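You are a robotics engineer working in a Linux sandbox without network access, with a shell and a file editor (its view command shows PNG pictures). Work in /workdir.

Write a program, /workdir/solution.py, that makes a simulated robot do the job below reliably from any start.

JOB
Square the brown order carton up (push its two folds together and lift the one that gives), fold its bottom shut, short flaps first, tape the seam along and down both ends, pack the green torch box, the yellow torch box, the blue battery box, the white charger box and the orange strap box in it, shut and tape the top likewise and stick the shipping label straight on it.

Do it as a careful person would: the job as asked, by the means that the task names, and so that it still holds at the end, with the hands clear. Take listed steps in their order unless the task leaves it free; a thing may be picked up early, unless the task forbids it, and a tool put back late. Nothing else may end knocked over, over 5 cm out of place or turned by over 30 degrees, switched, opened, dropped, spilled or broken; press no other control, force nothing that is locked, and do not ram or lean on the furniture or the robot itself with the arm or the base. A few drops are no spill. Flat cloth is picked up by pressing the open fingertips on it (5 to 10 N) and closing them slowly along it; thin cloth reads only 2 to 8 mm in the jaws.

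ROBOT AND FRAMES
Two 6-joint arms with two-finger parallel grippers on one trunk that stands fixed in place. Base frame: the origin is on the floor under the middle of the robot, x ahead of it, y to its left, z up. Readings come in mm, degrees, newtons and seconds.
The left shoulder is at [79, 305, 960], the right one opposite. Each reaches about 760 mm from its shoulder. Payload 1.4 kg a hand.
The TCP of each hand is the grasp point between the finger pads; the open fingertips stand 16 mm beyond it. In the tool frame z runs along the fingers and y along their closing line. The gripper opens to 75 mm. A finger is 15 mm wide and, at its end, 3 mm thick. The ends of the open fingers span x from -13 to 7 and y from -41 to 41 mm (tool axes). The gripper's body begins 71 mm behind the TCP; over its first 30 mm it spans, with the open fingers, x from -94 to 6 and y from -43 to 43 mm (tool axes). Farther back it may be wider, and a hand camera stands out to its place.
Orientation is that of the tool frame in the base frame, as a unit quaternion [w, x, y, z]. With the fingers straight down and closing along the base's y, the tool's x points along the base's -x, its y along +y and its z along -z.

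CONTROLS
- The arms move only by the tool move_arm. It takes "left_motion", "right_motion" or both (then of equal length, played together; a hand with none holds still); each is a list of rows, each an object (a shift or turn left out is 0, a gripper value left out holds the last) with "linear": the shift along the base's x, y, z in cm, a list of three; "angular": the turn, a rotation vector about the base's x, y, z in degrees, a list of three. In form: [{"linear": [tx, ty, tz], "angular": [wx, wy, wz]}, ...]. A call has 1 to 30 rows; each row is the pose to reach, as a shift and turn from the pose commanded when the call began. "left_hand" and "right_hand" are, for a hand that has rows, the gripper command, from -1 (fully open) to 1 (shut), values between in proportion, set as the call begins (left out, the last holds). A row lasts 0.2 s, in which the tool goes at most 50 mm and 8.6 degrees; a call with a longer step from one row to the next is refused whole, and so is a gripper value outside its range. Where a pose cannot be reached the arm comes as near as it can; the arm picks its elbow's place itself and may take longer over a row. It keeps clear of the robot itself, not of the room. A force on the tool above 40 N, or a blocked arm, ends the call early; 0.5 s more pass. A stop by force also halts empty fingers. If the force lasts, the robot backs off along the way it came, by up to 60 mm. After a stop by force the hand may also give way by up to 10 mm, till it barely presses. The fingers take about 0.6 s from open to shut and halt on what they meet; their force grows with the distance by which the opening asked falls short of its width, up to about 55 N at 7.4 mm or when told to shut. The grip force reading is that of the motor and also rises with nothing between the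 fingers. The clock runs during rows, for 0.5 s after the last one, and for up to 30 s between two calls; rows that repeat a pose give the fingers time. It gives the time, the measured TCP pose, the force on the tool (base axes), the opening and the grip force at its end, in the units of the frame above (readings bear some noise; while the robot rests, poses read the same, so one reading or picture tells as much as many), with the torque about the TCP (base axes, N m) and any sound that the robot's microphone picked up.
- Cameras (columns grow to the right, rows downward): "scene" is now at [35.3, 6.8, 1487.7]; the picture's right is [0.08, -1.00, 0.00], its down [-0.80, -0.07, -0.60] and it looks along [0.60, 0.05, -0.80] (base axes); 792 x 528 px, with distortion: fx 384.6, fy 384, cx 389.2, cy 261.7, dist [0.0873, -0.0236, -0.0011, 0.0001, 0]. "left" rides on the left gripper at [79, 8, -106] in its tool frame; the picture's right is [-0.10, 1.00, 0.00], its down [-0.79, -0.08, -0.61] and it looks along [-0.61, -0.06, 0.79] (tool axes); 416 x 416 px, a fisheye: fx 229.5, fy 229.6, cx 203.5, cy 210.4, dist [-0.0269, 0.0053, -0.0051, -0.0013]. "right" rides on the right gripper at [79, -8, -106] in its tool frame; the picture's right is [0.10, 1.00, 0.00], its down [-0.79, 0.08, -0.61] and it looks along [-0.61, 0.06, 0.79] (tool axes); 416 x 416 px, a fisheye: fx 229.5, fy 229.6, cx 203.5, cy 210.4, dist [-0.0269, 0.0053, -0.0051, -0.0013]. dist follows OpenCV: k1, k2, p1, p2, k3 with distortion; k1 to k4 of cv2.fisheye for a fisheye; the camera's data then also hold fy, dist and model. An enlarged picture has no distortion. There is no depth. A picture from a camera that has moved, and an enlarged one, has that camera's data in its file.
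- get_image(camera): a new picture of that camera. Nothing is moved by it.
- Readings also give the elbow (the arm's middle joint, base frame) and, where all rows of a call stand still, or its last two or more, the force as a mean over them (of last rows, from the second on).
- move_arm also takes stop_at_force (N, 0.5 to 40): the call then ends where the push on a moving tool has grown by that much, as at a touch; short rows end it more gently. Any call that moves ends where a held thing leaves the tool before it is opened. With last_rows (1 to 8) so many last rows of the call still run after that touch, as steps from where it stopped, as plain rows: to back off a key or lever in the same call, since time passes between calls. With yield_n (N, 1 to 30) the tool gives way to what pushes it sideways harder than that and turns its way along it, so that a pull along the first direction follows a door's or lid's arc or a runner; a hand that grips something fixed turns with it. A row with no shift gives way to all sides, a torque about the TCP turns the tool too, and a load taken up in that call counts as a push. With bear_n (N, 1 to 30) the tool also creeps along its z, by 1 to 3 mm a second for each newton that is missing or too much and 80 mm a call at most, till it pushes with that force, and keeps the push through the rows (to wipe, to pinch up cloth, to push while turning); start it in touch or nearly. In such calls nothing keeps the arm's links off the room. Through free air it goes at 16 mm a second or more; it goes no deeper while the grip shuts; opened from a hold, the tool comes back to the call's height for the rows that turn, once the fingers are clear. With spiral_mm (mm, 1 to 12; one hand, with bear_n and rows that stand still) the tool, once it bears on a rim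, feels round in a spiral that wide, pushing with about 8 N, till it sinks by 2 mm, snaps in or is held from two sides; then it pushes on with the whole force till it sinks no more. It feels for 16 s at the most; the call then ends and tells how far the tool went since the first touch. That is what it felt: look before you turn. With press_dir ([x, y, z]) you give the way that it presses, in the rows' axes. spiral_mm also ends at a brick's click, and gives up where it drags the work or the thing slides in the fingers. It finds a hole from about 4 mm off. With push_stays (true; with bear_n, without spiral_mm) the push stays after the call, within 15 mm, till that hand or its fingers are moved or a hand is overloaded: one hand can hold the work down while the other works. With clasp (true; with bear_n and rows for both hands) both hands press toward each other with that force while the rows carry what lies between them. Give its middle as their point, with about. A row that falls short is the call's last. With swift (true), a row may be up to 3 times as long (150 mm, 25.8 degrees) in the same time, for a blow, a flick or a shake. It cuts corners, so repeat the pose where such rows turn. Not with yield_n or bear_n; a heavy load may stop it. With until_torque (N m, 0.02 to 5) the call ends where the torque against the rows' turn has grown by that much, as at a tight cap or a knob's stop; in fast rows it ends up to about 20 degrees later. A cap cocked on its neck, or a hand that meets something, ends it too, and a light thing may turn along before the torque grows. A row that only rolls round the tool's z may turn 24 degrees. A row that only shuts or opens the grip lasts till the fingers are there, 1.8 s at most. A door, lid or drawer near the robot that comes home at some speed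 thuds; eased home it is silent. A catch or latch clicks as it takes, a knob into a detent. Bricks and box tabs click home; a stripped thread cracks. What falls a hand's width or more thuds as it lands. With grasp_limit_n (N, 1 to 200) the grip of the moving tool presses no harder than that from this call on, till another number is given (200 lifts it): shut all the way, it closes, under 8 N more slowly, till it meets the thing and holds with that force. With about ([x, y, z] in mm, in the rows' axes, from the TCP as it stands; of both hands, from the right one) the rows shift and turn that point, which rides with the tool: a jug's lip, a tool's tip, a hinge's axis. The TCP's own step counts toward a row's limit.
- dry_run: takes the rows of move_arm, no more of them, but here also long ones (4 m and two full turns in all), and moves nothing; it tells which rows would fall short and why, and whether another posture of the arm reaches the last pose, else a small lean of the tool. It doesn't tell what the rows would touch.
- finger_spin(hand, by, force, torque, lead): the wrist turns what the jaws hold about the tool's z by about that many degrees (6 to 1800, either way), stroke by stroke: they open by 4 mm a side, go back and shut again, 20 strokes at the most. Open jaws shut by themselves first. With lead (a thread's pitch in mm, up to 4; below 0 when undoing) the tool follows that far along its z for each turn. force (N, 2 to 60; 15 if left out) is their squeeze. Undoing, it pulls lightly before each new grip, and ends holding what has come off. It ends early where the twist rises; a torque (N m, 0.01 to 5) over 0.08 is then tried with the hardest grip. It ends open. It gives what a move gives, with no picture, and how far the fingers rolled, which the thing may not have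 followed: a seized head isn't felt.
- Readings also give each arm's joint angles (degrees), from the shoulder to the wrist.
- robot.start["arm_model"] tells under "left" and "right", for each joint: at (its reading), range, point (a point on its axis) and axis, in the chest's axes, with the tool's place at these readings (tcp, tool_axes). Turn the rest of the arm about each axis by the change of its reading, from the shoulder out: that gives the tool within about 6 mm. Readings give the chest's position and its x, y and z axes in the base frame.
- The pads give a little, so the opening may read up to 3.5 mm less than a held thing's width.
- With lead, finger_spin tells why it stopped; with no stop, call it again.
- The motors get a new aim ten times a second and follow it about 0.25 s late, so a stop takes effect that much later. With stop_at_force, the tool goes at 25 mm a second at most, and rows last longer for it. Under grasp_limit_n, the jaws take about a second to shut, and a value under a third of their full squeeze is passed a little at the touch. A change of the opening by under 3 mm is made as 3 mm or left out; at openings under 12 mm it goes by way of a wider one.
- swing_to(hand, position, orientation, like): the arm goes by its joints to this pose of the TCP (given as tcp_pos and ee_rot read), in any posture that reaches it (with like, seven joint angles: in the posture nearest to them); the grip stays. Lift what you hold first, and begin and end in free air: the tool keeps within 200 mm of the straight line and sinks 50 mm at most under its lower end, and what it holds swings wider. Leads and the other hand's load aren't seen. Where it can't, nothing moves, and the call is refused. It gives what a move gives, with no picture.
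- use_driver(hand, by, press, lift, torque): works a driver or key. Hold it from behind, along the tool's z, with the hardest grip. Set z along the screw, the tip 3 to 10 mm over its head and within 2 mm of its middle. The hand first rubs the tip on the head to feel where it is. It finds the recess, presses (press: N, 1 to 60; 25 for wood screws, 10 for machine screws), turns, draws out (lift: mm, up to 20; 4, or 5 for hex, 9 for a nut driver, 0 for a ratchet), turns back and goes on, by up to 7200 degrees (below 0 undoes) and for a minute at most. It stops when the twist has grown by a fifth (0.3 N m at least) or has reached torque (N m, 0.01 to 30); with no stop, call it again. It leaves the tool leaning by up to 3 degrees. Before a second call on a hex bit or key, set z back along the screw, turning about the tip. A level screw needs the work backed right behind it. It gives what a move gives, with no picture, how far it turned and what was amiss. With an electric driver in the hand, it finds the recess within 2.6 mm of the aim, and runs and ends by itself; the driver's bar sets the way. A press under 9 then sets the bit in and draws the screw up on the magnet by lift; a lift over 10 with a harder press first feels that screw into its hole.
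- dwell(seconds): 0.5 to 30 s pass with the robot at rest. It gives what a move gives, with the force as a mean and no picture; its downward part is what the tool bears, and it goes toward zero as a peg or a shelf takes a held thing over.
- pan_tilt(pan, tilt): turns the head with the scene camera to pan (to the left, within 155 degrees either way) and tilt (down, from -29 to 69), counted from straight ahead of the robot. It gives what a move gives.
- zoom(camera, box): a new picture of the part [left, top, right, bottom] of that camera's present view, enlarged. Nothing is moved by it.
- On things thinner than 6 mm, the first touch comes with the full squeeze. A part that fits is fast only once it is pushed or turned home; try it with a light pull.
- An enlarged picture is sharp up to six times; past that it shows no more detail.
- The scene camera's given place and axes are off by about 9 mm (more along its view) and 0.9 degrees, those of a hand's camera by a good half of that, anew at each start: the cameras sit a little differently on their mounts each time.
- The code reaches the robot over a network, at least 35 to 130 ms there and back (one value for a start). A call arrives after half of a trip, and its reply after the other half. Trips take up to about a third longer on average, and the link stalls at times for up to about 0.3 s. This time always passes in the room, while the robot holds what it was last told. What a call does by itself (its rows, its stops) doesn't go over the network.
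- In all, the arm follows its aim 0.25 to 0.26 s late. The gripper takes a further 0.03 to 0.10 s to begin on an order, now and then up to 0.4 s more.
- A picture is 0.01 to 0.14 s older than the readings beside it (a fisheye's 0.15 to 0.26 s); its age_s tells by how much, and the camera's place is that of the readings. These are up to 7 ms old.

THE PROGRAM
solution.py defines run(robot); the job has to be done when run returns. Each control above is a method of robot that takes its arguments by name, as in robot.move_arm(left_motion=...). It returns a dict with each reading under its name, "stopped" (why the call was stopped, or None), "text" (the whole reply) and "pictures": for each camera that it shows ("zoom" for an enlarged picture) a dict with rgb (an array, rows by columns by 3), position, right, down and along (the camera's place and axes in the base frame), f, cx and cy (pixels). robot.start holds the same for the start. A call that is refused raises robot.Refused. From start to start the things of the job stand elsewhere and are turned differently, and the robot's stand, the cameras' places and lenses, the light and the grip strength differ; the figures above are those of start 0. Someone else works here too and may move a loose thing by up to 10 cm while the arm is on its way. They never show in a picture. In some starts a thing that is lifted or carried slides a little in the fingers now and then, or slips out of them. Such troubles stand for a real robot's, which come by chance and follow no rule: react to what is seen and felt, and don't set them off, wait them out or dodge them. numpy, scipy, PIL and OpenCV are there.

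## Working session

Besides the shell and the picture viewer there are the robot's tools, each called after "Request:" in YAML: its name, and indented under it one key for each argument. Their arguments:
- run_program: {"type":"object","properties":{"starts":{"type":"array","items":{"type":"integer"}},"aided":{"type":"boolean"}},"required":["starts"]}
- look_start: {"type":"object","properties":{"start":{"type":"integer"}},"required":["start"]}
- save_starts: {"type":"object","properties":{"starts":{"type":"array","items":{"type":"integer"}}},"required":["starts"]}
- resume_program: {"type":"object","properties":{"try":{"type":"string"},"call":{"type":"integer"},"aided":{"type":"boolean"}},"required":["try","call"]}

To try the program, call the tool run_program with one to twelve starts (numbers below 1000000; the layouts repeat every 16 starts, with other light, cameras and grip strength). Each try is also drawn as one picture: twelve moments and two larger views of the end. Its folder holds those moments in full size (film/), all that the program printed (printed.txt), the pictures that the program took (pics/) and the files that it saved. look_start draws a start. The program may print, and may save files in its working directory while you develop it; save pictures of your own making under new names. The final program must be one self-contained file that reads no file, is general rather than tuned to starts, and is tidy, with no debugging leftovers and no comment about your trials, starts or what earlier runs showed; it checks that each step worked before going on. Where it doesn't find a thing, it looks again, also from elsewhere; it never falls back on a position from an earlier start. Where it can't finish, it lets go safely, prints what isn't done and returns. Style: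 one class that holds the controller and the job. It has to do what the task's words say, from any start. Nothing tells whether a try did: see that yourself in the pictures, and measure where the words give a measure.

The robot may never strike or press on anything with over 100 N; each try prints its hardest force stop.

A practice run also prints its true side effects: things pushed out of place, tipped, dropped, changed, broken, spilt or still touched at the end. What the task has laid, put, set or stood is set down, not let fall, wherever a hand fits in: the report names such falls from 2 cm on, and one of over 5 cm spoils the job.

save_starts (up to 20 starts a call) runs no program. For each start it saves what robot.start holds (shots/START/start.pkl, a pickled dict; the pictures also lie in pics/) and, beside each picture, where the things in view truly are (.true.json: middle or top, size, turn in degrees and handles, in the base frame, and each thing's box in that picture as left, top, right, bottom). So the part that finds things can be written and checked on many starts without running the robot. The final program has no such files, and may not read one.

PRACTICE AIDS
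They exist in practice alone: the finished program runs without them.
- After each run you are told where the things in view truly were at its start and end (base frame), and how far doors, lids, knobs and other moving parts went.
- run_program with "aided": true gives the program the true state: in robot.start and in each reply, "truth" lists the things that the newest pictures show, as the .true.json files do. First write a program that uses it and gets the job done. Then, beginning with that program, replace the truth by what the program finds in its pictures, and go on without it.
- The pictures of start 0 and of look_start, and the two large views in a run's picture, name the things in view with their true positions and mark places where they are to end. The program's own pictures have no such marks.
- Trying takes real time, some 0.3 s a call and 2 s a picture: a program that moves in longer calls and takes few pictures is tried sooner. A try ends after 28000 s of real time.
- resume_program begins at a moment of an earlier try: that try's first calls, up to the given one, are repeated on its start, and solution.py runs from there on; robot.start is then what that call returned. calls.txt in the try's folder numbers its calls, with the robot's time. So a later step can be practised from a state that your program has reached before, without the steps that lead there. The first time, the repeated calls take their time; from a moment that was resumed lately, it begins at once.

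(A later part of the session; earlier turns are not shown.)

```bash
cd /workdir && cat dev/kin.py dev/ctl.py
```

```text
import numpy as np, cv2, pickle, base64, json
from scipy.spatial.transform import Rotation
np.set_printoptions(precision=1, suppress=True, linewidth=200)
TABLE = 740.0
X, Y, Z = np.eye(3)
SIDE = {'left': 1.0, 'right': -1.0}
LOW = np.array([-148.0, -88.0, 2.0, -88.0, 2.0, -118.0])
HIGH = np.array([173.0, 118.0, 175.0, 88.0, 178.0, 118.0])
WRIST_TO_TCP = np.array([44.0, 0.0, 166.3])

def vec(*a): return np.array(a, float)
def unit(v): return np.asarray(v, float) / np.linalg.norm(v)
def rot(axis, deg): return Rotation.from_rotvec(unit(axis) * np.radians(deg)).as_matrix()
def rotvec(R): return np.degrees(Rotation.from_matrix(R).as_rotvec())
def from_rotvec(v): return Rotation.from_rotvec(np.radians(v)).as_matrix()
def frame(z, x):
    z = unit(z); x = unit(np.asarray(x, float) - z * np.dot(x, z))
    return np.column_stack([x, np.cross(z, x), z])
def pose(p, R=np.eye(3)):
    T = np.eye(4); T[:3, :3] = R; T[:3, 3] = p
    return T
def inv(T): return pose(-T[:3, :3].T @ T[:3, 3], T[:3, :3].T)
def apply(T, p): return np.asarray(p, float) @ T[:3, :3].T + T[:3, 3]
def shifted(T, d): return pose(T[:3, 3] + d, T[:3, :3])
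def blend(A, B, t):
    return pose(A[:3, 3] + t * (B[:3, 3] - A[:3, 3]), from_rotvec(t * rotvec(B[:3, :3] @ A[:3, :3].T)) @ A[:3, :3])
def gap(A, B):
    return np.linalg.norm(A[:3, 3] - B[:3, 3]), np.linalg.norm(rotvec(B[:3, :3] @ A[:3, :3].T))

def chain(hand, q):
    s = -SIDE[hand]
    R = rot(Z, s * q[0]); p = vec(60, 300 * SIDE[hand], 960) + R @ vec(20, 0, 0); pts = [p]
    for a, link in zip(q[1:4], (vec(0, 0, 264), vec(-60, 0, 245), vec(0, 0, 74))):
        R = R @ rot(Y, a); p = p + R @ link; pts.append(p)
    R = R @ rot(X, s * (q[4] - 90)) @ rot(Z, s * q[5])
    return pts, pose(p + R @ WRIST_TO_TCP, R)
def fk(hand, q): return chain(hand, q)[1]
def ik(hand, T):
    """joint angles and the least distance (deg) from a joint's end; negative where out of reach"""
    s = -SIDE[hand]; R = T[:3, :3]
    w = T[:3, 3] - R @ WRIST_TO_TCP - vec(60, 300 * SIDE[hand], 960)
    yaw = np.arctan2(w[1], w[0]); c, n = np.cos(yaw), np.sin(yaw)
    M = np.array([[c, n, 0], [-n, c, 0], [0, 0, 1]]) @ R
    side = -np.arcsin(np.clip(M[1, 2], -1, 1)); pitch = np.arctan2(M[0, 2], M[2, 2])
    if pitch < -1.2: pitch += 2 * np.pi
    roll = np.arctan2(M[1, 0], M[1, 1])
    r, h = np.hypot(w[0], w[1]) - 20 - 74 * np.sin(pitch), w[2] - 74 * np.cos(pitch)
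    a, b, off = 264.0, np.hypot(60, 245), np.arctan2(60, 245)
    d = np.hypot(r, h); cb = (d * d - a * a - b * b) / (2 * a * b)
    bend = np.arccos(np.clip(cb, -1, 1))
    q2 = np.arctan2(r, h) - np.arctan2(b * np.sin(bend), a + b * np.cos(bend))
    q3 = bend + off
    q = np.degrees([s * yaw, q2, q3, pitch - q2 - q3, np.pi / 2 + s * side, s * roll])
    return q, min((q - LOW).min(), (HIGH - q).min(), (a + b - d) * 0.7)

def project(cam, P):
    d = np.asarray(P, float) - cam['position']
    x, y, z = d @ cam['right'], d @ cam['down'], d @ cam['along']
    k = cam.get('dist')
    if cam.get('model') == 'fisheye':
        r = np.hypot(x, y) + 1e-9; t = np.arctan2(r, z); t2 = t * t
        s = t * (1 + t2 * (k[0] + t2 * (k[1] + t2 * (k[2] + t2 * k[3])))) / r
        x, y = x * s, y * s
    else:
        x, y = x / z, y / z
        if k is not None:
            r2 = x * x + y * y; s = 1 + r2 * (k[0] + r2 * (k[1] + r2 * k[4]))
            x, y = x * s + 2 * k[2] * x * y + k[3] * (r2 + 2 * x * x), y * s + k[2] * (r2 + 2 * y * y) + 2 * k[3] * x * y
    return np.stack([cam['cx'] + cam['f'] * x, cam['cy'] + cam.get('fy', cam['f']) * y], -1)
def rays(cam, uv):
    uv = np.asarray(uv, float)
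    xd, yd = (uv[..., 0] - cam['cx']) / cam['f'], (uv[..., 1] - cam['cy']) / cam.get('fy', cam['f'])
    k = cam.get('dist'); x, y, z = xd, yd, np.ones_like(xd)
    if cam.get('model') == 'fisheye':
        r = np.hypot(xd, yd) + 1e-9; t = r
        for _ in range(8):
            t2 = t * t; t = r / (1 + t2 * (k[0] + t2 * (k[1] + t2 * (k[2] + t2 * k[3]))))
        x, y, z = xd / r * np.sin(t), yd / r * np.sin(t), np.cos(t)
    elif k is not None:
        for _ in range(8):
            r2 = x * x + y * y; s = 1 + r2 * (k[0] + r2 * (k[1] + r2 * k[4]))
            x, y = (xd - 2 * k[2] * x * y - k[3] * (r2 + 2 * x * x)) / s, (yd - k[2] * (r2 + 2 * y * y) - 2 * k[3] * x * y) / s
    d = x[..., None] * cam['right'] + y[..., None] * cam['down'] + z[..., None] * cam['along']
    return d / np.linalg.norm(d, axis=-1, keepdims=True)
def on_plane(cam, uv, z):
    d = rays(cam, uv)
    return cam['position'] + d * ((z - cam['position'][2]) / d[..., 2])[..., None]

STIFFNESS = np.array([80.0, 80.0, 80.0, 10.0, 10.0, 10.0])
def joint_axes(hand, q):
    s = -SIDE[hand]; pts, T = chain(hand, q)
    R1 = rot(Z, s * q[0]); R4 = R1 @ rot(Y, q[1] + q[2] + q[3])
    axes = [s * Z, R1[:, 1], R1[:, 1], R1[:, 1], s * R4[:, 0], s * T[:3, 2]]
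    return np.array(axes), np.array([vec(60, 300 * SIDE[hand], 960), pts[0], pts[1], pts[2], pts[3], pts[3]])
def loaded(hand, T, *pushes):
    """the pose to command so that the tool rests at T while it gives each (force, point) to the world"""
    q = ik(hand, T)[0]; axes, pts = joint_axes(hand, q)
    tau = sum(np.einsum('ij,ij->i', axes, np.cross(np.asarray(p) - pts, F)) for F, p in pushes) / 1000
    return fk(hand, q + np.degrees(tau / STIFFNESS))
HANDS = ('left', 'right')
class Ctl:
    strict=True
    def __init__(self, robot, state=None):
        self.robot = robot; self.calls = 0; self.truth = {}; self.verbose = True
        self.now = dict(robot.start)
        self.aim = {}
        if state:
            self.__dict__.update(pickle.loads(base64.b64decode(state)))
        else:
            self.note(robot.start)
            self.aim = {h: self.tool(h) for h in HANDS}
    def save(self, tag=None):
        d = {k: v for k, v in self.__dict__.items() if k != 'robot'}
        d['now'] = {k: v for k, v in self.now.items() if k not in ('pictures',)}
        pickle.dump(d, open('state_%d.pkl' % self.calls, 'wb'))
        if tag is not None: print('== STATE', self.calls, tag)
    def note(self, r):
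        self.now.update({k: v for k, v in r.items() if k != 'pictures'})
        for t in r.get('truth') or []: self.truth[t['name'].replace('brown order ', '')] = dict(t, call=self.calls)
    def call(self, name, **k):
        self.save(); self.calls += 1
        r = getattr(self.robot, name)(**k); self.note(r)
        return r
    def tool(self, h):
        w, x, y, z = self.now[h + '_ee_rot']
        return pose(self.now[h + '_tcp_pos'], Rotation.from_quat([x, y, z, w]).as_matrix())
    def joints(self, h): return np.delete(np.array(self.now[h + '_joint angles'], float), 2)
    def force(self, h): return np.array(self.now[h + '_ft_force'], float)
    def width(self, h): return self.now[h + '_grip_width']
    def push(self, h, P=None):
        q = self.joints(h); d = np.radians(ik(h, self.aim[h])[0] - q) * STIFFNESS; axes, pts = joint_axes(h, q)
        J = np.cross(axes, (self.tool(h)[:3, 3] if P is None else P) - pts) / 1000; w = np.array([1, 1, 1, 3, 3, 3.])[:, None]
        return np.linalg.lstsq(J * w, d * w[:, 0], rcond=None)[0]
    def show(self, hands, tag=''):
        for h in hands:
            T, A = self.tool(h), self.aim[h]
            print('#%d %s %s p' % (self.calls, tag, h[0]), T[:3, 3], 'e', T[:3, 3] - A[:3, 3], 'F', self.force(h), 'P', self.push(h),
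                  'w', self.width(h), 'q', self.joints(h).round().astype(int))
    def play(self, rows, grip=None, tag='', **opts):
        """rows: {hand: [poses]}"""
        n = len(next(iter(rows.values())))
        for i in range(0, n, 30):
            k = dict(opts)
            for h, ps in rows.items():
                A = self.aim[h]
                k[h + '_motion'] = [{'linear': ((T[:3, 3] - A[:3, 3]) / 10).tolist(), 'angular': rotvec(T[:3, :3] @ A[:3, :3].T).tolist()} for T in ps[i:i + 30]]
                if grip and h in grip: k[h + '_hand'] = float(np.clip(1 - grip[h] / 37.5, -1, 1))
            r = self.call('move_arm', **k)
            short = [key for key in r if 'out of reach' in key]
            extra = [l for l in r['text'].split('\n') if not any(l.startswith(a) for a in ('clock', 'left_', 'right_', 'chest', 'head', 'left joints', 'right joints'))]
            extra=[l for l in extra if not l.startswith('stops so far')]
            if extra: print('   !', extra)
            if r['stopped'] or short:
                if self.strict: self.save(); raise SystemExit('stopped at call %d'%self.calls)
                for h in rows: self.aim[h] = self.tool(h)
                self.show(rows, tag)
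                return False
            for h, ps in rows.items(): self.aim[h] = ps[min(i + 30, n) - 1]
        if self.verbose: self.show(rows, tag)
        return True
    def go(self, left=None, right=None, step=40.0, turn=7.0, rest=1, **opts):
        ways = {h: (w if isinstance(w, list) else [w]) for h, w in (('left', left), ('right', right)) if w is not None}
        rows = {h: [] for h in ways}; at = {h: self.aim[h] for h in ways}
        for i in range(max(len(w) for w in ways.values())):
            to = {h: w[min(i, len(w) - 1)] for h, w in ways.items()}
            n = max(1, int(np.ceil(max(max(gap(at[h], to[h])[0] / step, gap(at[h], to[h])[1] / turn) for h in ways) - 1e-6)))
            for h in ways: rows[h] += [blend(at[h], to[h], (j + 1) / n) for j in range(n)]
            at = to
        for h in ways:
            rows[h] += [rows[h][-1]] * rest
            m = min(ik(h, T)[1] for T in rows[h])
            if m < 1: print('   margin', h, m)
        return self.play(rows, **opts)
    def arc(self, h, T, start=None, step=35.0, turn=6.5):
        """poses along a straight line in joint space"""
        A = self.aim[h] if start is None else start
        a = ik(h, A)[0]; b = ik(h, T)[0] if np.ndim(T) == 2 else np.array(T, float)
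        ps = [fk(h, a + (b - a) * t) for t in np.linspace(0, 1, 21)]
        n = max(1, int(np.ceil(20 * max(max(gap(p, q)[0] / step, gap(p, q)[1] / turn) for p, q in zip(ps, ps[1:])))))
        return [fk(h, a + (b - a) * (i + 1) / n) for i in range(n)]
    def grip(self, left=None, right=None, rest=4, **opts):
        g = {h: w for h, w in (('left', left), ('right', right)) if w is not None}
        return self.play({h: [self.aim[h]] * rest for h in g}, grip=g, **opts)
    def look(self, camera='scene'):
        p = self.call('get_image', camera=camera)['pictures'][camera]
        if camera == 'scene': self.head = {k: v for k, v in p.items() if k != 'rgb'}
        print('#%d picture %s' % (self.calls, camera))
        return p
    def close_up(self, P, radius, tag=''):
        cam = self.head; u, v = project(cam, P); w = max(66, radius * cam['f'] / np.dot(np.array(P) - cam['position'], cam['along']))
        u = np.clip(u, w, 792 - w); v = np.clip(v, w * 2 / 3, 528 - w * 2 / 3)
        p = self.call('zoom', camera='scene', box=[int(u - w), int(v - w * 2 / 3), int(u + w), int(v + w * 2 / 3)])['pictures']['zoom']
        if self.verbose: print('#%d zoom %s' % (self.calls, tag))
        return p
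    def zoom(self, camera, box):
        p = self.call('zoom', camera=camera, box=box)['pictures']['zoom']; print('#%d zoom %s' % (self.calls, camera)); return p
    def tell(self, *words):
        for n, t in self.truth.items():
            if t['call'] == self.calls and any(w in n for w in words):
                print('     T', n, {k: v for k, v in t.items() if k not in ('name', 'call', 'moves', 'shut_open', 'box')})
    def angles(self):
        print('     A', ', '.join('%s %g' % (''.join(w[0] if w != 'back' else 'k' for w in n.split()[1:]), t['now']) for n, t in sorted(self.truth.items()) if t['call'] == self.calls and 'now' in t),
              [(t.get('centre', t.get('top')), t.get('yaw'), t.get('tilt'), t['size']) for n, t in self.truth.items() if t['call'] == self.calls and n in ('carton',)])
```

```bash
cd /workdir && cat dev/common.py dev/geo.py dev/all.py dev/mk.py
```

```text
PARK={h:fk(h,[-45,0,88,80,90,-20]) for h in HANDS}
def tip_pose(tip,R,y=0.0,x=-3.0): return pose(np.asarray(tip)-R@vec(x,y,16),R)
def settle(c,h,T,n=2,tol=1.0,axes=(1,1,1)):
    for _ in range(n):
        e=(T[:3,3]-c.tool(h)[:3,3])*np.array(axes)
        if np.linalg.norm(e)<tol: break
        c.go(**{h:shifted(c.aim[h],e)},rest=2)
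ROLLER=vec(141.5,-50.5,0)
def gunpose(P,t,delta,n=-Z):
    g=n*np.cos(np.radians(delta))-t*np.sin(np.radians(delta)); gz=unit(np.cross(g,-t*np.cos(np.radians(delta))-n*np.sin(np.radians(delta)))); R=np.column_stack([g,np.cross(gz,g),gz])
    return pose(P-R@ROLLER,R)
def hand_cam(c,h):
    T=c.tool(h); s=SIDE[h]; R=T[:3,:3]
    return dict(position=apply(T,[79,8*s,-106]),right=R@unit([-0.1*s,1,0]),down=R@unit([-0.79,-0.08*s,-0.61]),along=R@unit([-0.61,-0.06*s,0.79]),f=229.5,cx=203.5,cy=210.4,model='fisheye',dist=[-0.0269,0.0053,-0.0051,-0.0013])
def hand_zoom(c,h,P,radius,tag=''):
    cam=hand_cam(c,h); u,v=project(cam,P); w=np.clip(radius*229.5/np.linalg.norm(P-cam['position']),35,200)
    u=np.clip(u,w,416-w); v=np.clip(v,w,416-w)
    return c.zoom(h,[int(u-w),int(v-w),int(u+w),int(v+w)])
def carton_frame(c):
    ins=c.truth['carton inside']; yaw=(ins['yaw']+180)%180-90
    C=pose(vec(*ins['top'][:2],740),rot(Z,yaw)); return shifted(C,C[:3,0]*42)
def clasp_pose(h,W,phi=55,half=127,off=(0,0,0)):
    s=SIDE[h]; f=np.radians(phi); R=frame([np.cos(f),-s*np.sin(f),0],[-np.sin(f),-s*np.cos(f),0])
    return W@pose(vec(0,s*half,0)+off-R@vec(7,0,16),R)
def tips(c,h): return apply(c.tool(h),[7,0,16])
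def body(c):
    """centre and axes of the wall box from truth (x: bottom->top, y: right->left, z: front->back)"""
    t=c.truth; return {n[7:]:(t[n].get('centre'),t[n].get('now')) for n in t if t[n]['call']==c.calls and (n.endswith('wall') or n=='carton')}
def clasped(W,F,phi=55,gap=0,half=127):
    out={}
    for h in HANDS:
        s=SIDE[h]; T=clasp_pose(h,W,phi,half+gap)
        out[h]=loaded(h,T,(-s*F*W[:3,1]+Z*0.6*(F>0),apply(T,[7,0,16])))
    return out
def seq(ps): return {h:[p[h] for p in ps] for h in HANDS}
def square(c,yc=0):
    c.go(left=c.arc('left',PARK['left']),right=c.arc('right',PARK['right']),grip={'left':0,'right':0})
    c.look()
    C=carton_frame(c); RC=C[:3,:3]; mid=apply(C,[0,-120,60]); lean=rot(Y,-20); shift=(yc-C[1,3])/RC[1,1]
    def both(F,a,t=None,tl=None,dy=0,down=0,up=10,d=12):
        if t is None: t=np.interp(a,[30,55,100,125],[8,0,-15,-20]); tl=np.interp(a,[30,55,100,125],[20,30,50,62])
        fold=vec(0,dy-127-180*np.cos(np.radians(a)),4+180*np.sin(np.radians(a))); u=unit(vec(0,dy+127,4)-fold); R=rot(X,t)@lean@frame(-Z,-X)
        T=C@pose(fold+R@vec(-4,-5,d-16),R)
        tip=apply(C,[0,dy+129,up]); L1=tip_pose(tip,RC@rot(X,-tl)@lean@frame(-Z,-X),x=6)
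        return dict(left=loaded('left',L1,(RC@(-F*u*vec(1,1,0.3)+vec(0,0,-down)),tip)),right=loaded('right',T,(RC@(F*u+vec(0,0,0.6 if a>2 else -1)),apply(C,fold))))
    low=lambda F,a,t,tl,down=2.5: both(F,a,t,tl,0,down,0,9)
    def see(tag):
        c.close_up(mid*vec(1,0.3,1),350); t=c.truth; print('>>',tag,t['carton left wall']['now'],t['carton back wall']['now'],end='; ')
    b=low(0,2,8,8,0); L0=shifted(b['left'],RC@vec(0,18,0)); R0=shifted(b['right'],RC@vec(0,-16,0))
    c.go(left=c.arc('left',shifted(L0,vec(0,0,80))),right=c.arc('right',shifted(R0,vec(0,0,80))))
    c.go(left=[shifted(L0,vec(0,0,20)),shifted(L0,vec(0,0,-2))],right=[shifted(R0,vec(0,0,20)),shifted(R0,vec(0,0,-2))],step=10,rest=2)
    c.go(**low(8,2,8,10),step=8,rest=2)
    c.go(**seq([low(8,8,10,12),low(10,22,12,20)]),step=8,rest=1)
    for F in (18,22,26,30):
        ok=c.go(**low(F,22,12,20),step=8,rest=3); see(F)
        if not ok or c.truth['carton back wall']['now']<172: break
    c.go(**low(6,28,10,20),step=12,rest=2)
    c.go(**seq([both(4,45,up=0),both(4,55,up=7),both(4,70,dy=shift/2,up=7),both(4,85,dy=shift),both(4,100,dy=shift),both(4,115,dy=shift),both(4,127,dy=shift)]),step=10,rest=2); c.call('dwell',seconds=10); see('over')
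    c.go(**seq([both(0,a,dy=shift) for a in (110,95,80,65)]),step=15,rest=2); see('back')
    c.go(left=shifted(c.aim['left'],vec(0,30,60)),right=shifted(c.aim['right'],vec(0,-40,20)),rest=2); see('free')
def away(c):
    c.save(); c.robot.pan_tilt(pan=150,tilt=-29)
def pinch_pose(h,W,p,depth=30,half=125,e=0,yaw=0):
    f=np.radians(p); R=rot(Z,-SIDE[h]*yaw)@frame([np.cos(f),0,-np.sin(f)],[-np.sin(f),0,-np.cos(f)])
    return W@pose(vec(-138+depth,SIDE[h]*half,e),R)
def face_pose(h,W,phi=25,half=128,w=75):
    s=SIDE[h]; f=np.radians(phi); R=frame([np.cos(f),-s*np.sin(f),0],[0,0,-1])
    tip=vec(0,s*half,0); side=np.sign(R[:,1]@vec(0,-s,0))
    return W@pose(tip-R@vec(1,side*(w/2+3),16),R), apply(W,tip)
def faced(W,F,phi=25,gap=0,half=127,w=75):
    out={}
    for h in HANDS:
        T,tip=face_pose(h,W,phi,half+gap,w)
        out[h]=loaded(h,T,(-SIDE[h]*F*W[:3,1]+Z*0.6*(F>0),tip))
    return out
def flaps(c,end='bottom'):
    t=c.truth; return {n.split()[1]:t[n]['now'] for n in t if n.endswith(end+' flap') and t[n]['call']==c.calls}
def strad(C,tip,rho,w=55,psi=22,chi=13):
    R=rot(Z,chi)@rot(X,psi)@rot(Y,rho)@frame(-Y,-Z)
    return C@pose(tip-R@vec(5,np.sign(R[0,1])*(w/2+2),16),R)
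def on_flap(a,r,off=5):
    """inward and upward distance from the crease of a point on the outer face"""
    f=np.radians(a); return r*np.sin(f)-off*np.cos(f), r*np.cos(f)+off*np.sin(f)
def end_pose(h,C,tip,psi,chi=10,rho=0,across=0):
    """hand pointing in over the carton's end; tip is the point `across` mm from the jaws' middle toward the far side"""
    s=SIDE[h]; R=rot(Z,s*chi)@rot(X,s*psi)@rot(Y,rho)@frame(-s*Y,-Z)
    return C@pose(tip-R@vec(5,s*across,16),R)
def normal(a,inward): return inward*np.cos(np.radians(a))-Z*np.sin(np.radians(a))
class Shut:
    def __init__(s,C): s.C=C; s.R=C[:3,:3]
    def hold(s,a,F=0):
        u,v=on_flap(a,55); tip=vec(25,u-125,v)
        return loaded('right',end_pose('right',s.C,tip,np.interp(a,[0,60],[25,45])),(s.R@normal(a,Y)*F,apply(s.C,tip)))
    def strad(s,a,F=0,rho=0,G=0):
        u,v=on_flap(a,47); tip=vec(np.interp(a,[0,75],[-62,-48])+min(rho,40)/8,125-u,v); T=end_pose('left',s.C,tip,15+rho/30,6-rho/25,rho,26); n=s.R@normal(rho/2,X)*G
        return loaded('left',T,(s.R@normal(a,-Y)*F-n*vec(1,1,0),apply(s.C,tip)),(n,apply(T,[-5,-24,10])))
    def far(s,a,F=0):
        u,v=on_flap(a,72,8); tip=vec(90-u,np.interp(a,[30,80],[-75,-55]),v)
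        return loaded('right',end_pose('right',s.C,tip,np.interp(a,[0,60],[25,45]),np.interp(a,[0,60],[10,0])),(s.R@normal(a,-X)*F,apply(s.C,tip)))
    def near(s,a,F=0,G=0,y=60):
        u,v=on_flap(a,np.interp(a,[20,80],[76,62]),7); tip=vec(u-90,y,v); T=end_pose('left',s.C,tip,np.interp(a,[0,60],[35,40]),0,0,-28.5)
        return loaded('left',T,(s.R@normal(a+15,X)*F,apply(s.C,tip)),(-Z*G,apply(s.C,tip+57*X)))
def standing(c,z):
    t=c.truth['carton']; R=rot(Z,t['yaw']%180-90); p=vec(*t['centre'][:2],z)+R[:,0]*91.5
    if t['call']!=c.calls: print('STALE')
    return pose(p,R)
def shut(c,z,see):
    see('begin'); S=Shut(standing(c,z)); Y_=S.R[:,1]
    c.go(left=c.arc('left',shifted(S.strad(-20),Y_*45+Z*10)),right=c.arc('right',shifted(S.hold(-20),-Y_*20)),grip={'left':48,'right':0})
    c.go(left=[S.strad(a,F) for a,F in ((-20,0),(0,0),(25,2),(50,4),(75,5),(94,6))],right=[S.hold(a,F) for a,F in ((-20,0),(0,0),(25,2),(50,4),(75,5),(97,5.5))],step=12); see('flat')
    c.go(left=[S.strad(96,6,rho,G) for rho,G in ((30,1),(50,3),(65,4),(80,4.5),(100,4.5))],step=10,turn=5); see('rolled')
    S0=S; S=Shut(standing(c,z))
    c.go(right=[S0.hold(80),shifted(S0.hold(80),Z*60-Y_*100),shifted(S.far(-20),-Y_*85),S.far(-20)],step=25)
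    c.go(right=[S.far(a,F) for a,F in ((0,0),(25,2.5),(45,4.3),(70,4.3),(90,13))],step=12); see('far')
    c.go(left=[S0.strad(92,0,70),S0.strad(88,0,40),shifted(S0.strad(88,0,5),Z*15)],step=12,grip={'left':57}); see('out')
    S1=S; S=Shut(standing(c,z))
    c.go(left=[S.near(8)]+[S.near(a,F,G) for a,F,G in ((15,0,0),(30,1.5,0),(45,3,0),(70,4.5,0),(85,5,0),(90,7,7))],step=12); see('near')
    c.go(right=[S1.far(90),shifted(S1.far(90),Z*70-Y_*60)],step=20); see('held')
NORMAL=pose([-52,-17,-6],rot(Y,-15)@frame(-Z,-X))
def reverse(g=-20): return pose([-52,-17,-6],rot(Y,g)@frame(-Z,X))
def gun_truth(c):
    g=c.truth['red tape gun']; return pose(g['centre'],rot(Z,g['yaw']))
def take(c,T,w=60):
    c.go(right=c.arc('right',shifted(T,Z*80)),grip={'right':w})
    c.go(right=shifted(T,Z*35),rest=2); e=shifted(T,Z*35)[:3,3]-c.tool('right')[:3,3]
    c.go(right=shifted(T,e),step=15,rest=2); c.grip(right=0,rest=5)
def carried(G,H): return loaded('right',G@H,(Z*4.5,apply(G,[12,0,0])))
def seam_point(s,half=128.3,r=12):
    """roller centre, inward normal for arc length s from the seam's middle"""
    a=abs(s); g=np.sign(s) or 1; q=r*np.pi/2
    if a<=half: return vec(0,s,r),-Z
    f=min(a-half,q)/r
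    return vec(0,g*(half+r*np.sin(f)),r*np.cos(f)-max(0,a-half-q)),-vec(0,g*np.sin(f),np.cos(f))
def taping(C,H,s,d,F=0,off=0,pull=0):
    P,n=seam_point(s); G=C@gunpose(P-n*off,Y,d); t=np.cross(X,n)
    return loaded('right',G@H,(Z*4.5,apply(G,[12,0,0])),(C[:3,:3]@(n*F+t*pull),apply(G,ROLLER)))
def viewing(h,P,eye,dist=None,pitch=-22):
    """tool pose whose hand camera sits at eye and sees P above the fingers"""
    best=None
    for roll in range(-180,180,10):
        d=unit(np.asarray(P,float)-eye); a=rot(Y,-pitch)@unit([-0.61,-0.06*SIDE[h],0.79])
        R=rot(d,roll)@frame(d,[0.3,0.2,1])@frame(a,X).T; T=pose(eye-R@vec(79,8*SIDE[h],-106),R); m=min(ik(h,T)[1],25)+R[2,0]*10
        if best is None or m>best[0]: best=(m,T)
    return best[1]
# dev-only dense collision model
def _hand_points(w):
    P=[]; L=[]
    def add(name,p): p=np.array(p,float).reshape(-1,3); P.append(p); L.extend([name]*len(p))
    for s in (1,-1):
        for z in np.arange(16,-68,-4.0):
            back=np.interp(z,[-68,-55,-38,16],[-93,-93,-50,-5]); t=np.interp(z,[-68,-55,-15,16],[24,24,6,3])
            xs=np.linspace(back,7,max(3,int((7-back)/5)))
            add('tip' if z>0 else 'finger',[[x,s*(w/2+y),z] for x in xs for y in (0,t)])
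    def box(name,lo,hi,st=6):
        g=[np.linspace(a,b,max(2,int((b-a)/st)+1)) for a,b in zip(lo,hi)]; p=np.stack(np.meshgrid(*g,indexing='ij'),-1).reshape(-1,3)
        add(name,p[((p==lo)|(p==hi)).any(1)])
    box('rail',[-94,-43,-95],[6,43,-71]); box('camera',[70,-23,-133],[100,23,-103]); box('bracket',[-16,-12,-124],[70,12,-112]); box('cube',[-105,-15,-128],[-72,15,-98])
    add('motor',[[-44+30*np.cos(a),30*np.sin(a),z] for a in np.arange(0,6.28,0.25) for z in np.arange(-95,-200,-7)])
    return np.vstack(P),np.array(L)
_HP={}
def hand_cloud(h,T,w):
    k=int(round(w))
    if k not in _HP: _HP[k]=_hand_points(k)
    P,L=_HP[k]; P=apply(T,P); q=ik(h,T)[0]; pts,_=chain(h,q); ax,_=joint_axes(h,q)
    ring=np.array([[np.cos(a),np.sin(a)] for a in np.arange(0,6.28,0.4)])
    def tube(a,b,r):
        F=frame(b-a,[0.3,0.5,0.8]); return np.vstack([a+(b-a)*t+r*ring@F[:,:2].T for t in np.linspace(0,1,max(2,int(np.linalg.norm(b-a)/10)))])
    j5=tube(pts[3]-ax[4]*95*(-SIDE[h]),pts[3]+ax[4]*30*(-SIDE[h]),32); link=tube(pts[2],pts[3],35); j4=tube(pts[2]-ax[3]*40,pts[2]+ax[3]*40,35); fore=tube(pts[1],pts[2],45)
    ex=[('j5',j5),('link',link),('j4',j4),('fore',fore)]
    return np.vstack([P]+[p for _,p in ex]),np.concatenate([L]+[[n]*len(p) for n,p in ex])
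def box_dist(P,T,half):
    d=np.abs(apply(inv(T),P))-half
    return np.linalg.norm(np.maximum(d,0),axis=1)+np.minimum(d.max(1),0)
def carton_boxes(C,near=0,far=0,left=0,right=0,height=186):
    """C at the crease plane"""
    o={'body':(C@pose([0,0,-height/2]),vec(92,127,height/2))}
    for n,a,turn,d,half in (('near',near,0,90,123),('far',far,180,90,123),('left',left,-90,125,87),('right',right,90,125,87)):
        if a is None: continue
        o[n]=(C@pose([0,0,0],rot(Z,turn))@pose([-d,0,2 if half>100 else 0],rot(Y,a))@pose([0,0,45]),vec(2,half,45))
    return o
def clearance(h,T,w,obs,skip=()):
    P,L=hand_cloud(h,T,w); out=[]
    for n,(B,half) in obs.items():
        d=box_dist(P,B,half)
        for a,b in skip:
            if b==n: d=np.where(L==a,999,d)
        i=d.argmin(); out.append((round(float(d[i])),str(L[i]),n))
    i=P[:,2].argmin(); out.append((round(float(P[i,2]-740)),str(L[i]),'table'))
    return sorted(out)
from scipy.spatial import cKDTree
def _gun():
    a=np.arange(0,6.28,0.15); P=[[35+r*np.cos(t),8.5+r*np.sin(t),z] for t in a for r,z in ((54,-27),(54,-12),(54,0),(54,12),(54,27),(30,29),(30,-29))]
    P+=[[x,y,z] for x in np.arange(-153,-20,7) for y in (-32,-17,-2) for z in (-14,0,14)]
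    P+=[[141.5+12*np.cos(t),-50.5+12*np.sin(t),z] for t in a[::4] for z in (-27,-12,0,12,27)]
    P+=[[x,np.interp(x,[30,141],[-46,-62]),z] for x in np.arange(30,141,8) for z in (-27,0,27)]+[[x,np.interp(x,[80,128.5],[-10,-25]),z] for x in np.arange(80,130,8) for z in (-27,0,27)]
    return np.array(P)
GUN=_gun()
def capsules(h,T,w=10):
    """coarse arm: list of (name,a,b,r)"""
    q=ik(h,T)[0]; pts,_=chain(h,q); ax,_=joint_axes(h,q); s=-SIDE[h]
    R=rot(Z,s*q[0])@rot(Y,q[1]+q[2]); k=pts[1]+R@vec(-60,0,0)
    return [('upper',pts[0],pts[1],38),('elbow',pts[1],k,42),('fore',k,pts[2],38),('j4',pts[2]-ax[3]*15,pts[2]+ax[3]*15,36),('link',pts[2],pts[3],30),('j5',pts[3]-ax[4]*65*s,pts[3],33),
      ('motor',apply(T,[-44,0,-170]),apply(T,[-44,0,-95]),31),('rail',apply(T,[-20,-20,-80]),apply(T,[-20,20,-80]),27),('rail',apply(T,[-68,-20,-80]),apply(T,[-68,20,-80]),27),
      ('finger',apply(T,[-60,0,-60]),apply(T,[-10,0,-5]),w/2+14),('finger',apply(T,[-10,0,-60]),apply(T,[0,0,8]),w/2+12),('cube',apply(T,[-90,0,-112]),apply(T,[-90,0,-113]),22),
      ('cam',apply(T,[85,8*SIDE[h],-118]),apply(T,[86,8*SIDE[h],-118]),24),('bracket',apply(T,[0,0,-118]),apply(T,[85,8*SIDE[h],-118]),10)]
def gun_caps(G):
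    return [('handle',apply(G,[-140,-17,0]),apply(G,[-20,-17,0]),17),('roll',apply(G,[35,8.5,0]),apply(G,[36,8.5,0]),58),('nose',apply(G,[70,-30,0]),apply(G,[130,-45,0]),32)]
def beads(caps):
    P=[];R=[];N=[]
    for n,a,b,r in caps:
        k=max(2,int(np.linalg.norm(b-a)/18)+1); P.append(np.linspace(a,b,k)); R+=[r]*k; N+=[n]*k
    return np.vstack(P),np.array(R),N
def apart(A,B):
    d=np.linalg.norm(A[0][:,None]-B[0][None],axis=2)-A[1][:,None]-B[1][None]; i,j=np.unravel_index(d.argmin(),d.shape)
    return round(float(d[i,j])),A[2][i],B[2][j]
exec(''.join(open('/workdir/dev/%s.py'%n).read()+'\n' for n in ('kin','ctl','common','geo','util') if n!='util'))
import sys, base64, os
# usage: mk.py exp.py [state.pkl]
d=os.path.dirname(os.path.abspath(__file__))
src=''.join(open(os.path.join(d,f)).read()+'\n' for f in ('kin.py','ctl.py'))
if os.path.exists(d+'/common.py'): src+=open(d+'/common.py').read()+'\n'
st='None'
if len(sys.argv)>2: st=repr(base64.b64encode(open(sys.argv[2],'rb').read()).decode())
src+='STATE = '+st+'\n'+open(sys.argv[1]).read()
open('/workdir/solution.py','w').write(src)
compile(src,'s','exec')
```

```bash
cd /workdir && for f in e14 e19 e22 e23 e24 e26 e27; do echo "#### $f"; cat dev/$f.py; done; cat tmp/opt.py; cat dev/sheet.py dev/util.py
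```

```text
#### e14
def run(robot):
    c=Ctl(robot,STATE); c.verbose=False
    P=vec(405.1,2.4,834); W=lambda P,p,yaw=5: pose(P,rot(Z,yaw)@rot(Y,p)); F=6; p0=25
    def see(t):
        c.close_up(vec(400,0,900),300); b=body(c); k=c.truth['carton left wall']; ax=k['axis']
        print('>>',c.calls,t,b.get('left wall'),b.get('right wall'),'pitch %.0f yaw %.0f'%(np.degrees(np.arctan2(ax[2],np.hypot(ax[0],ax[1]))),np.degrees(np.arctan2(-ax[1],-ax[0]))),c.push('left'),c.push('right'))
    g=faced(W(P+vec(0,0,40),p0+20),0,gap=30)
    c.go(left=c.arc('left',g['left']),right=c.arc('right',g['right']),grip={'left':75,'right':75})
    c.go(**faced(W(P,p0),0,gap=8),step=15,rest=1)
    c.go(**faced(W(P,p0),F),step=8,rest=2); see('clasp')
    P=vec(385,0,834+85)
    c.go(**faced(W(P,p0,0),F),step=15,rest=1); see('up')
    for p in (15,45,70,88): c.go(**faced(W(P,p0+p,0),F),step=10,turn=5,rest=1); see(p)
    c.go(**faced(W(vec(385,0,880),p0+90,0),F),step=8,turn=5,rest=2); see('down')
    c.go(**faced(W(vec(385,0,880),p0+90,0),0,gap=20),step=8,turn=5,rest=2); see('free')
    c.save()
#### e19
def run(robot):
    c=Ctl(robot,STATE); c.verbose=False
    C=pose([379,-3,927],rot(Z,2)); RC=C[:3,:3]
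    def see(t):
        c.close_up(vec(380,0,930),260); b=body(c); print('>>',c.calls,t,sorted(flaps(c).items()),b.get('left wall'),b.get(''),c.truth['carton']['yaw'],c.push('left'),c.push('right'))
    c.go(left=shifted(c.aim['left'],vec(0,90,50)),right=shifted(c.aim['right'],vec(0,-90,40)))
    shut(c,927,see); c.save('shut')
    G=gun_truth(c); B=pose([416,-350,777],rot(Z,7))
    take(c,G@NORMAL); G2=B@pose([-85,-30,0],rot(Z,-90))
    c.go(right=[carried(shifted(G,Z*115),NORMAL)],step=15); c.go(right=[carried(shifted(G2,Z*115),NORMAL)])
    c.go(right=[carried(shifted(G2,Z*10),NORMAL),shifted(G2@NORMAL,-Z*2)],step=10,rest=2); c.grip(right=60)
    c.go(right=shifted(c.aim['right'],Z*90)); c.close_up(G2[:3,3],250); print(G2[:3,3]); c.tell('gun')
    g=c.truth['red tape gun']; yaw=g['yaw'] if g['yaw']<0 else g['yaw']-180
    G=pose(g['centre'],rot(Z,yaw)); H=reverse()
    take(c,G@H); c.close_up(G[:3,3],250); c.tell('gun'); print(c.width('right'))
    c.go(right=carried(shifted(G,Z*120),H),step=15); c.close_up(G[:3,3],250); c.tell('gun')
    c.save(); print(c.calls)
#### e22
def near(C,a,F=0,G=0,y=60,w=40):
    u,v=on_flap(a,np.interp(a,[20,80],[74,69]),7); tip=vec(u-90,y,v); T=end_pose('left',C,tip,np.interp(a,[0,60],[35,40]),0,0,-w/2-1)
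    return loaded('left',T,(C[:3,:3]@normal(a,X)*F,apply(C,tip)),(-Z*G,apply(C,tip+(w+2)*X)))
def run(robot):
    c=Ctl(robot,STATE); c.verbose=False
    C=standing(c,927); S1=Shut(pose([302+91.4,-2-4.8,927],rot(Z,-3)))
    def see(t):
        c.close_up(vec(380,0,930),220); b=body(c); T=inv(standing(c,927))@c.tool('left'); w=c.width('left')/2+1
        print('>>',c.calls,t,sorted(flaps(c).items()),b.get(''),c.truth['carton']['yaw'],apply(T,[5,-w,16]),apply(T,[5,w,16]),c.push('left'),c.joints('left'))
    c.go(left=near(C,8,w=57),step=12); see('start')
    c.go(left=[near(C,a,F) for a,F in ((15,0),(30,2))],step=12,grip={'left':40}); see('30')
    c.go(left=[near(C,a,F) for a,F in ((50,5.5),)],step=12); see('50')
    c.go(left=[near(C,a,F) for a,F in ((70,6),)],step=12); see('70')
    c.go(left=[near(C,a,F,G) for a,F,G in ((85,6.3,0),(90,7,1))],step=12); see('90')
    c.go(left=near(C,90,8,8),step=12); see('press')
    c.go(right=[S1.far(90),shifted(S1.far(90),Z*70-Y*60)],step=20); see('held')
    c.save()
#### e23
def run(robot):
    c=Ctl(robot,STATE); c.verbose=False
    c.look(); G=gun_truth(c); B=pose([416,-350,777],rot(Z,7))
    take(c,G@NORMAL); G2=B@pose([-85,-30,0],rot(Z,-90))
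    c.go(right=[carried(shifted(G,Z*115),NORMAL)],step=15); c.go(right=[carried(shifted(G2,Z*115),NORMAL)])
    c.go(right=[carried(shifted(G2,Z*10),NORMAL),shifted(G2@NORMAL,-Z*2)],step=10,rest=2); c.grip(right=60)
    c.go(right=shifted(c.aim['right'],Z*90)); c.close_up(G2[:3,3],250)
    g=c.truth['red tape gun']; yaw=g['yaw'] if g['yaw']<0 else g['yaw']-180
    G=pose(g['centre'],rot(Z,yaw)); H=reverse(8)
    take(c,G@H); c.close_up(G[:3,3],250); c.tell('gun'); print(c.width('right'), inv(G)@c.tool('right'))
    c.go(right=carried(shifted(G,Z*120),H),step=15); c.save('lifted')
    C=pose([384.5+6,-4.5,929],rot(Z,-3)); at=lambda *a,**k: taping(C,H,*a,**k)
    def see(t,P=None,r=200):
        G=c.tool('right')@inv(H); Q=apply(G,ROLLER); c.close_up(vec(383,-60,940) if P is None else P,r); b=body(c); g=c.truth['red tape gun']
        print('>>',c.calls,t,'roller',apply(inv(C),Q),'gun',G[:3,3],g['centre'],g['yaw'],g['tilt'],sorted(flaps(c).items())[:2],b.get(''),c.push('right',Q)-Z*4.5,c.joints('right'))
    def on(y,z,d,F):
        G=C@gunpose(vec(0,y,z),Y,d)
        return loaded('right',G@H,(Z*4.5,apply(G,[12,0,0])),(C[:3,:3]@vec(*F),apply(G,ROLLER)))
    a=at(-200,-10,off=50)
    c.go(right=c.arc('right',shifted(a,vec(0,-30,60)))); c.go(right=a,step=20); see('near')
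    c.go(right=[at(-200,-10),at(-200,-10,6)],step=8,rest=4); see('on wall')
    c.go(right=[at(s,-10,6) for s in (-170,-150)],step=8); see('edge')
    c.go(right=[on(-137,7,-10,(0,4,-1)),on(-127,12,-10,(0,3,-2))],step=8); see('over')
    c.go(right=[on(-115,12,-8,(0,2,-4))],step=8); see('-115')
    c.go(right=[on(-90,12,-5,(0,2,-6))],step=8); see('-90')
    c.go(right=[on(-50,12,0,(0,2,-7))],step=8); see('-50')
    c.go(right=[on(0,12,0,(0,2,-7))],step=8); see('0')
    c.save()
#### e24
def run(robot):
    c=Ctl(robot,STATE); c.verbose=False; H=reverse(8)
    C=pose([384.5+6,-4.5,929],rot(Z,-3))
    def see(t,P=None,r=200):
        G=c.tool('right')@inv(H); Q=apply(G,ROLLER); c.close_up(vec(383,40,940) if P is None else P,r); b=body(c); g=c.truth['red tape gun']
        print('>>',c.calls,t,'roller',apply(inv(C),Q),sorted(flaps(c).items())[:2],b.get(''),b.get('left wall'),c.push('right',Q)-Z*4.5,c.joints('right'))
    def on(y,z,d,F):
        G=C@gunpose(vec(0,y,z),Y,d)
        return loaded('right',G@H,(Z*4.5,apply(G,[12,0,0])),(C[:3,:3]@vec(*F),apply(G,ROLLER)))
    c.go(right=[on(25,12,0,(0,0,-7))],step=8); see('25')
    T=c.tool('left')
    c.go(left=[T,shifted(T,vec(0,10,25))],step=10,grip={'left':46}); see('lift')
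    V=pose([300,440,960],frame([0.1,-0.25,-1],[-0.4,0.9,0])); c.go(left=shifted(T,vec(0,100,40))); c.go(left=c.arc('left',V)); see('away'); hand_zoom(c,'left',vec(385,125,920),170)
    c.go(right=[on(70,12,15,(0,0,-6))],step=8); see('70')
    c.go(right=[on(115,12,30,(0,0,-5))],step=8); see('115'); hand_zoom(c,'left',vec(385,125,920),170)
    c.go(right=[on(130,11,35,(0,0,-2)),on(141,2,38,(0,0,0))],step=8); see('edge'); hand_zoom(c,'left',vec(385,125,920),170)
    c.go(right=[on(140,-25,40,(0,-1,0))],step=8); see('-25'); hand_zoom(c,'left',vec(385,125,920),170)
    c.go(right=[on(140,-55,40,(0,-1,0))],step=8); see('-55'); hand_zoom(c,'left',vec(385,125,920),170)
    c.save()
#### e26
def run(robot):
    c=Ctl(robot,STATE); c.verbose=False; H=reverse(8)
    C=pose([384.5+6,-4.5,929],rot(Z,-3))
    def on(y,z,d,F=(0,0,0)):
        G=C@gunpose(vec(0,y,z),Y,d)
        return loaded('right',G@H,(Z*4.5,apply(G,[12,0,0])),(C[:3,:3]@vec(*F),apply(G,ROLLER)))
    def tell(t):
        Q=apply(c.tool('right')@inv(H),ROLLER); print('>>',c.calls,t,apply(inv(C),Q),c.push('right',Q)-Z*4.5,c.force('right'))
    for y in (-160,-150,-140,-133): c.go(right=on(y,-40,-10),step=8); tell(y)
    for F in (0.5,1,1.5,2,2.5,3,3.5,4,5): c.go(right=on(-133,-40,-10,(0,F,0)),step=8,rest=3); tell(F)
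#### e27
H=reverse(8); C=pose([384.5+4,-4.5,929],rot(Z,-3))
def gun_at(y,z,d,yo=0): return C@pose([0,y,z],rot(Z,yo))@gunpose(vec(0,0,0),Y,d)
def on(y,z,d,F=(0,0,0),yo=14):
    G=gun_at(y,z,d,yo)
    return loaded('right',G@H,(Z*4.5,apply(G,[12,0,0])),(C[:3,:3]@vec(*F),apply(G,ROLLER)))
PIN=tip_pose(apply(C,[-65,-30,0]),frame(rot(Z,-20)@rot(Y,-20)@-Z,rot(Z,55)@-X))
UP=[[-25,-15,80,50,90,0],[-25,-10,55,60,90,0],[52,-10,55,60,90,100],[52,0,78,58,100,104]]
def run(robot):
    c=Ctl(robot,STATE); c.verbose=False
    def see(t,P=None,r=300):
        G=c.tool('right')@inv(H); Q=apply(G,ROLLER); c.close_up(vec(340,80,980) if P is None else P,r); b=body(c)
        print('>>',c.calls,t,'roller',apply(inv(C),Q),b.get(''),b.get('left wall'),c.force('right'),c.force('left'))
    c.go(left=c.arc('left',UP[0])); c.go(left=c.arc('left',UP[1]))
    c.go(right=on(112,12,58,(0,0,-5)),step=10,turn=4); see('lean')
    for q in UP[2:]: c.go(left=c.arc('left',q))
    see('above'); c.go(left=c.arc('left',shifted(PIN,Z*25)),grip={'left':0}); c.go(left=[PIN,loaded('left',PIN,(-Z*13,apply(PIN,[0,0,16])))],step=8); see('pinned')
    c.go(right=[on(128,12,58,(0,0,-3)),on(137,8,58,(0,-1,-1)),on(140,-5,58,(0,-2,0))],step=8); see('edge')
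    c.go(right=[on(140,-10,58,(0,-5,0))],step=8); see('-10')
    for z in (-25,-40,-55,-70): c.go(right=[on(140,z,58,(0,-5,0))],step=8); see(z)
    c.save()
exec(open('/workdir/dev/all.py').read())
import sys
from scipy.optimize import differential_evolution
def gp(C,s,d,yo,ti):
    P,n=seam_point(s); return C@pose(P,rot(Z,yo)@rot(Y,ti))@gunpose(vec(0,0,0),Y,d),n
def arm(C,H,s,d,F,yo=0,ti=0):
    G,n=gp(C,s,d,yo,ti); return G,loaded('right',G@H,(Z*4.5,apply(G,[12,0,0])),(C[:3,:3]@n*F,apply(G,ROLLER)))
def score(v,z,xc,yc,show=False):
    yaw,g,d0,dE,yo,ti,px,py,tilt,az,roll,ti0=v
    C=pose([xc,yc,z],rot(Z,yaw)); H=reverse(g); caps=[]; ms=[]
    for s,d,F in ((-195,d0,0),(-195,d0,5)): ms.append(ik('right',arm(C,H,s,d,F,0,ti0)[1])[1])
    for s,d,F in ((60,10,5),(118,dE-10,5),(185,dE,4.5)):
        G,T=arm(C,H,s,d,F,yo,ti); ms.append(ik('right',T)[1]); caps+=capsules('right',T,24)+capsules('right',G@H,24)
    R=frame(rot(Z,az)@rot(Y,-tilt)@-Z,rot(Z,az)@rot(Y,-tilt)@rot(Z,roll)@-X); T=tip_pose(apply(C,[px,py,0]),R); A=loaded('left',T,(-Z*9,T[:3,3]))
    ms.append(ik('left',A)[1])
    L=beads(capsules('left',A)+capsules('left',T)); cl=apart(L,beads(caps))
    B=beads([c for c in capsules('left',T) if c[0] in ('rail','cam','motor','cube')]); own=(box_dist(B[0],C@pose([0,0,-95]),vec(93,128,95))-B[1]).min()
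    if show: print(z,xc,yc,v,cl,np.round(ms),round(own),ik('left',T)[0])
    return -min(cl[0],90)+8*sum(max(0,6-m) for m in ms)+3*max(0,5-own)
for z,xc,yc in ((929,450,50),(929,450,-20),(845,450,50)):
    r=differential_evolution(score,[(-5,15),(0,25),(-15,3),(47,60),(-6,6),(-8,8),(-75,-50),(-60,100),(55,88),(-60,20),(-110,110),(-8,8)],args=(z,xc,yc),popsize=6,maxiter=40,seed=1,polish=False)
    score(r.x,z,xc,yc,True); sys.stdout.flush()
import sys,glob,cv2,numpy as np
# usage: sheet.py run [cols] [width] [ids...]
run=sorted(glob.glob('/workdir/runs/%s*'%sys.argv[1]))[-1] if sys.argv[1]!='last' else sorted(glob.glob('/workdir/runs/*'))[-1]
cols=int(sys.argv[2]) if len(sys.argv)>2 else 3; W=int(sys.argv[3]) if len(sys.argv)>3 else 500
fs=sorted(glob.glob(run+'/pics/*.png'),key=lambda f:int(f.split('/')[-1].split('_')[0]))
num=lambda f:int(f.split('/')[-1].split('_')[0])
if len(sys.argv)>4:
    keep=[]
    for a in sys.argv[4:]:
        if '-' in a: lo,hi=map(int,a.split('-')); keep+=[f for f in fs if lo<=num(f)<=hi]
        else: keep+=[f for f in fs if num(f)==int(a)]
    fs=keep
else: fs=[f for f in fs if num(f)>0]
H=W*2//3; ims=[]
for f in fs:
    im=cv2.imread(f); s=min(W/im.shape[1],H/im.shape[0]); im=cv2.resize(im,None,fx=s,fy=s,interpolation=cv2.INTER_AREA)
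    c=np.zeros((H,W,3),np.uint8); c[:im.shape[0],:im.shape[1]]=im[:H,:W]
    cv2.putText(c,f.split('/')[-1][:-4],(3,14),0,0.5,(0,255,255),1); ims.append(c)
while len(ims)%cols: ims.append(np.zeros((H,W,3),np.uint8))
cv2.imwrite('/workdir/tmp/s.png',np.vstack([np.hstack(ims[i:i+cols]) for i in range(0,len(ims),cols)]))
print(run,len(fs))
import sys; sys.path.insert(0,'/workdir/dev')
from kin import *
import glob
def load(path):
    c=json.load(open(path[:-4]+'.json')); c={k:(np.array(v) if isinstance(v,list) else v) for k,v in c.items()}
    c['rgb']=cv2.imread(path)[:,:,::-1].copy(); return c
def ortho(cam,T,xr,yr,res=0.25):
    """picture of plane z=0 of frame T: x up, y left"""
    xs=np.arange(xr[1],xr[0],-res); ys=np.arange(yr[1],yr[0],-res)
    P=np.stack(list(np.meshgrid(xs,ys,indexing='ij'))+[np.zeros((len(xs),len(ys)))],-1)
    uv=project(cam,apply(T,P)).astype(np.float32)
    return cv2.remap(cam['rgb'],uv[...,0],uv[...,1],cv2.INTER_CUBIC)
def grid(im,xr,yr,res,step=20):
    im=im.copy()
    for x in range(int(np.ceil(xr[0]/step))*step,int(xr[1]),step):
        v=int((xr[1]-x)/res); im[v:v+1,::3]=(0,255,0); cv2.putText(im,str(x),(0,v),0,0.4,(255,255,0))
    for y in range(int(np.ceil(yr[0]/step))*step,int(yr[1]),step):
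        u=int((yr[1]-y)/res); im[::3,u:u+1]=(0,255,0); cv2.putText(im,str(y),(u,10),0,0.4,(255,255,0))
    return im
def put(im,name='/workdir/tmp/s.png'): cv2.imwrite(name,np.ascontiguousarray(im[:,:,::-1]))
```

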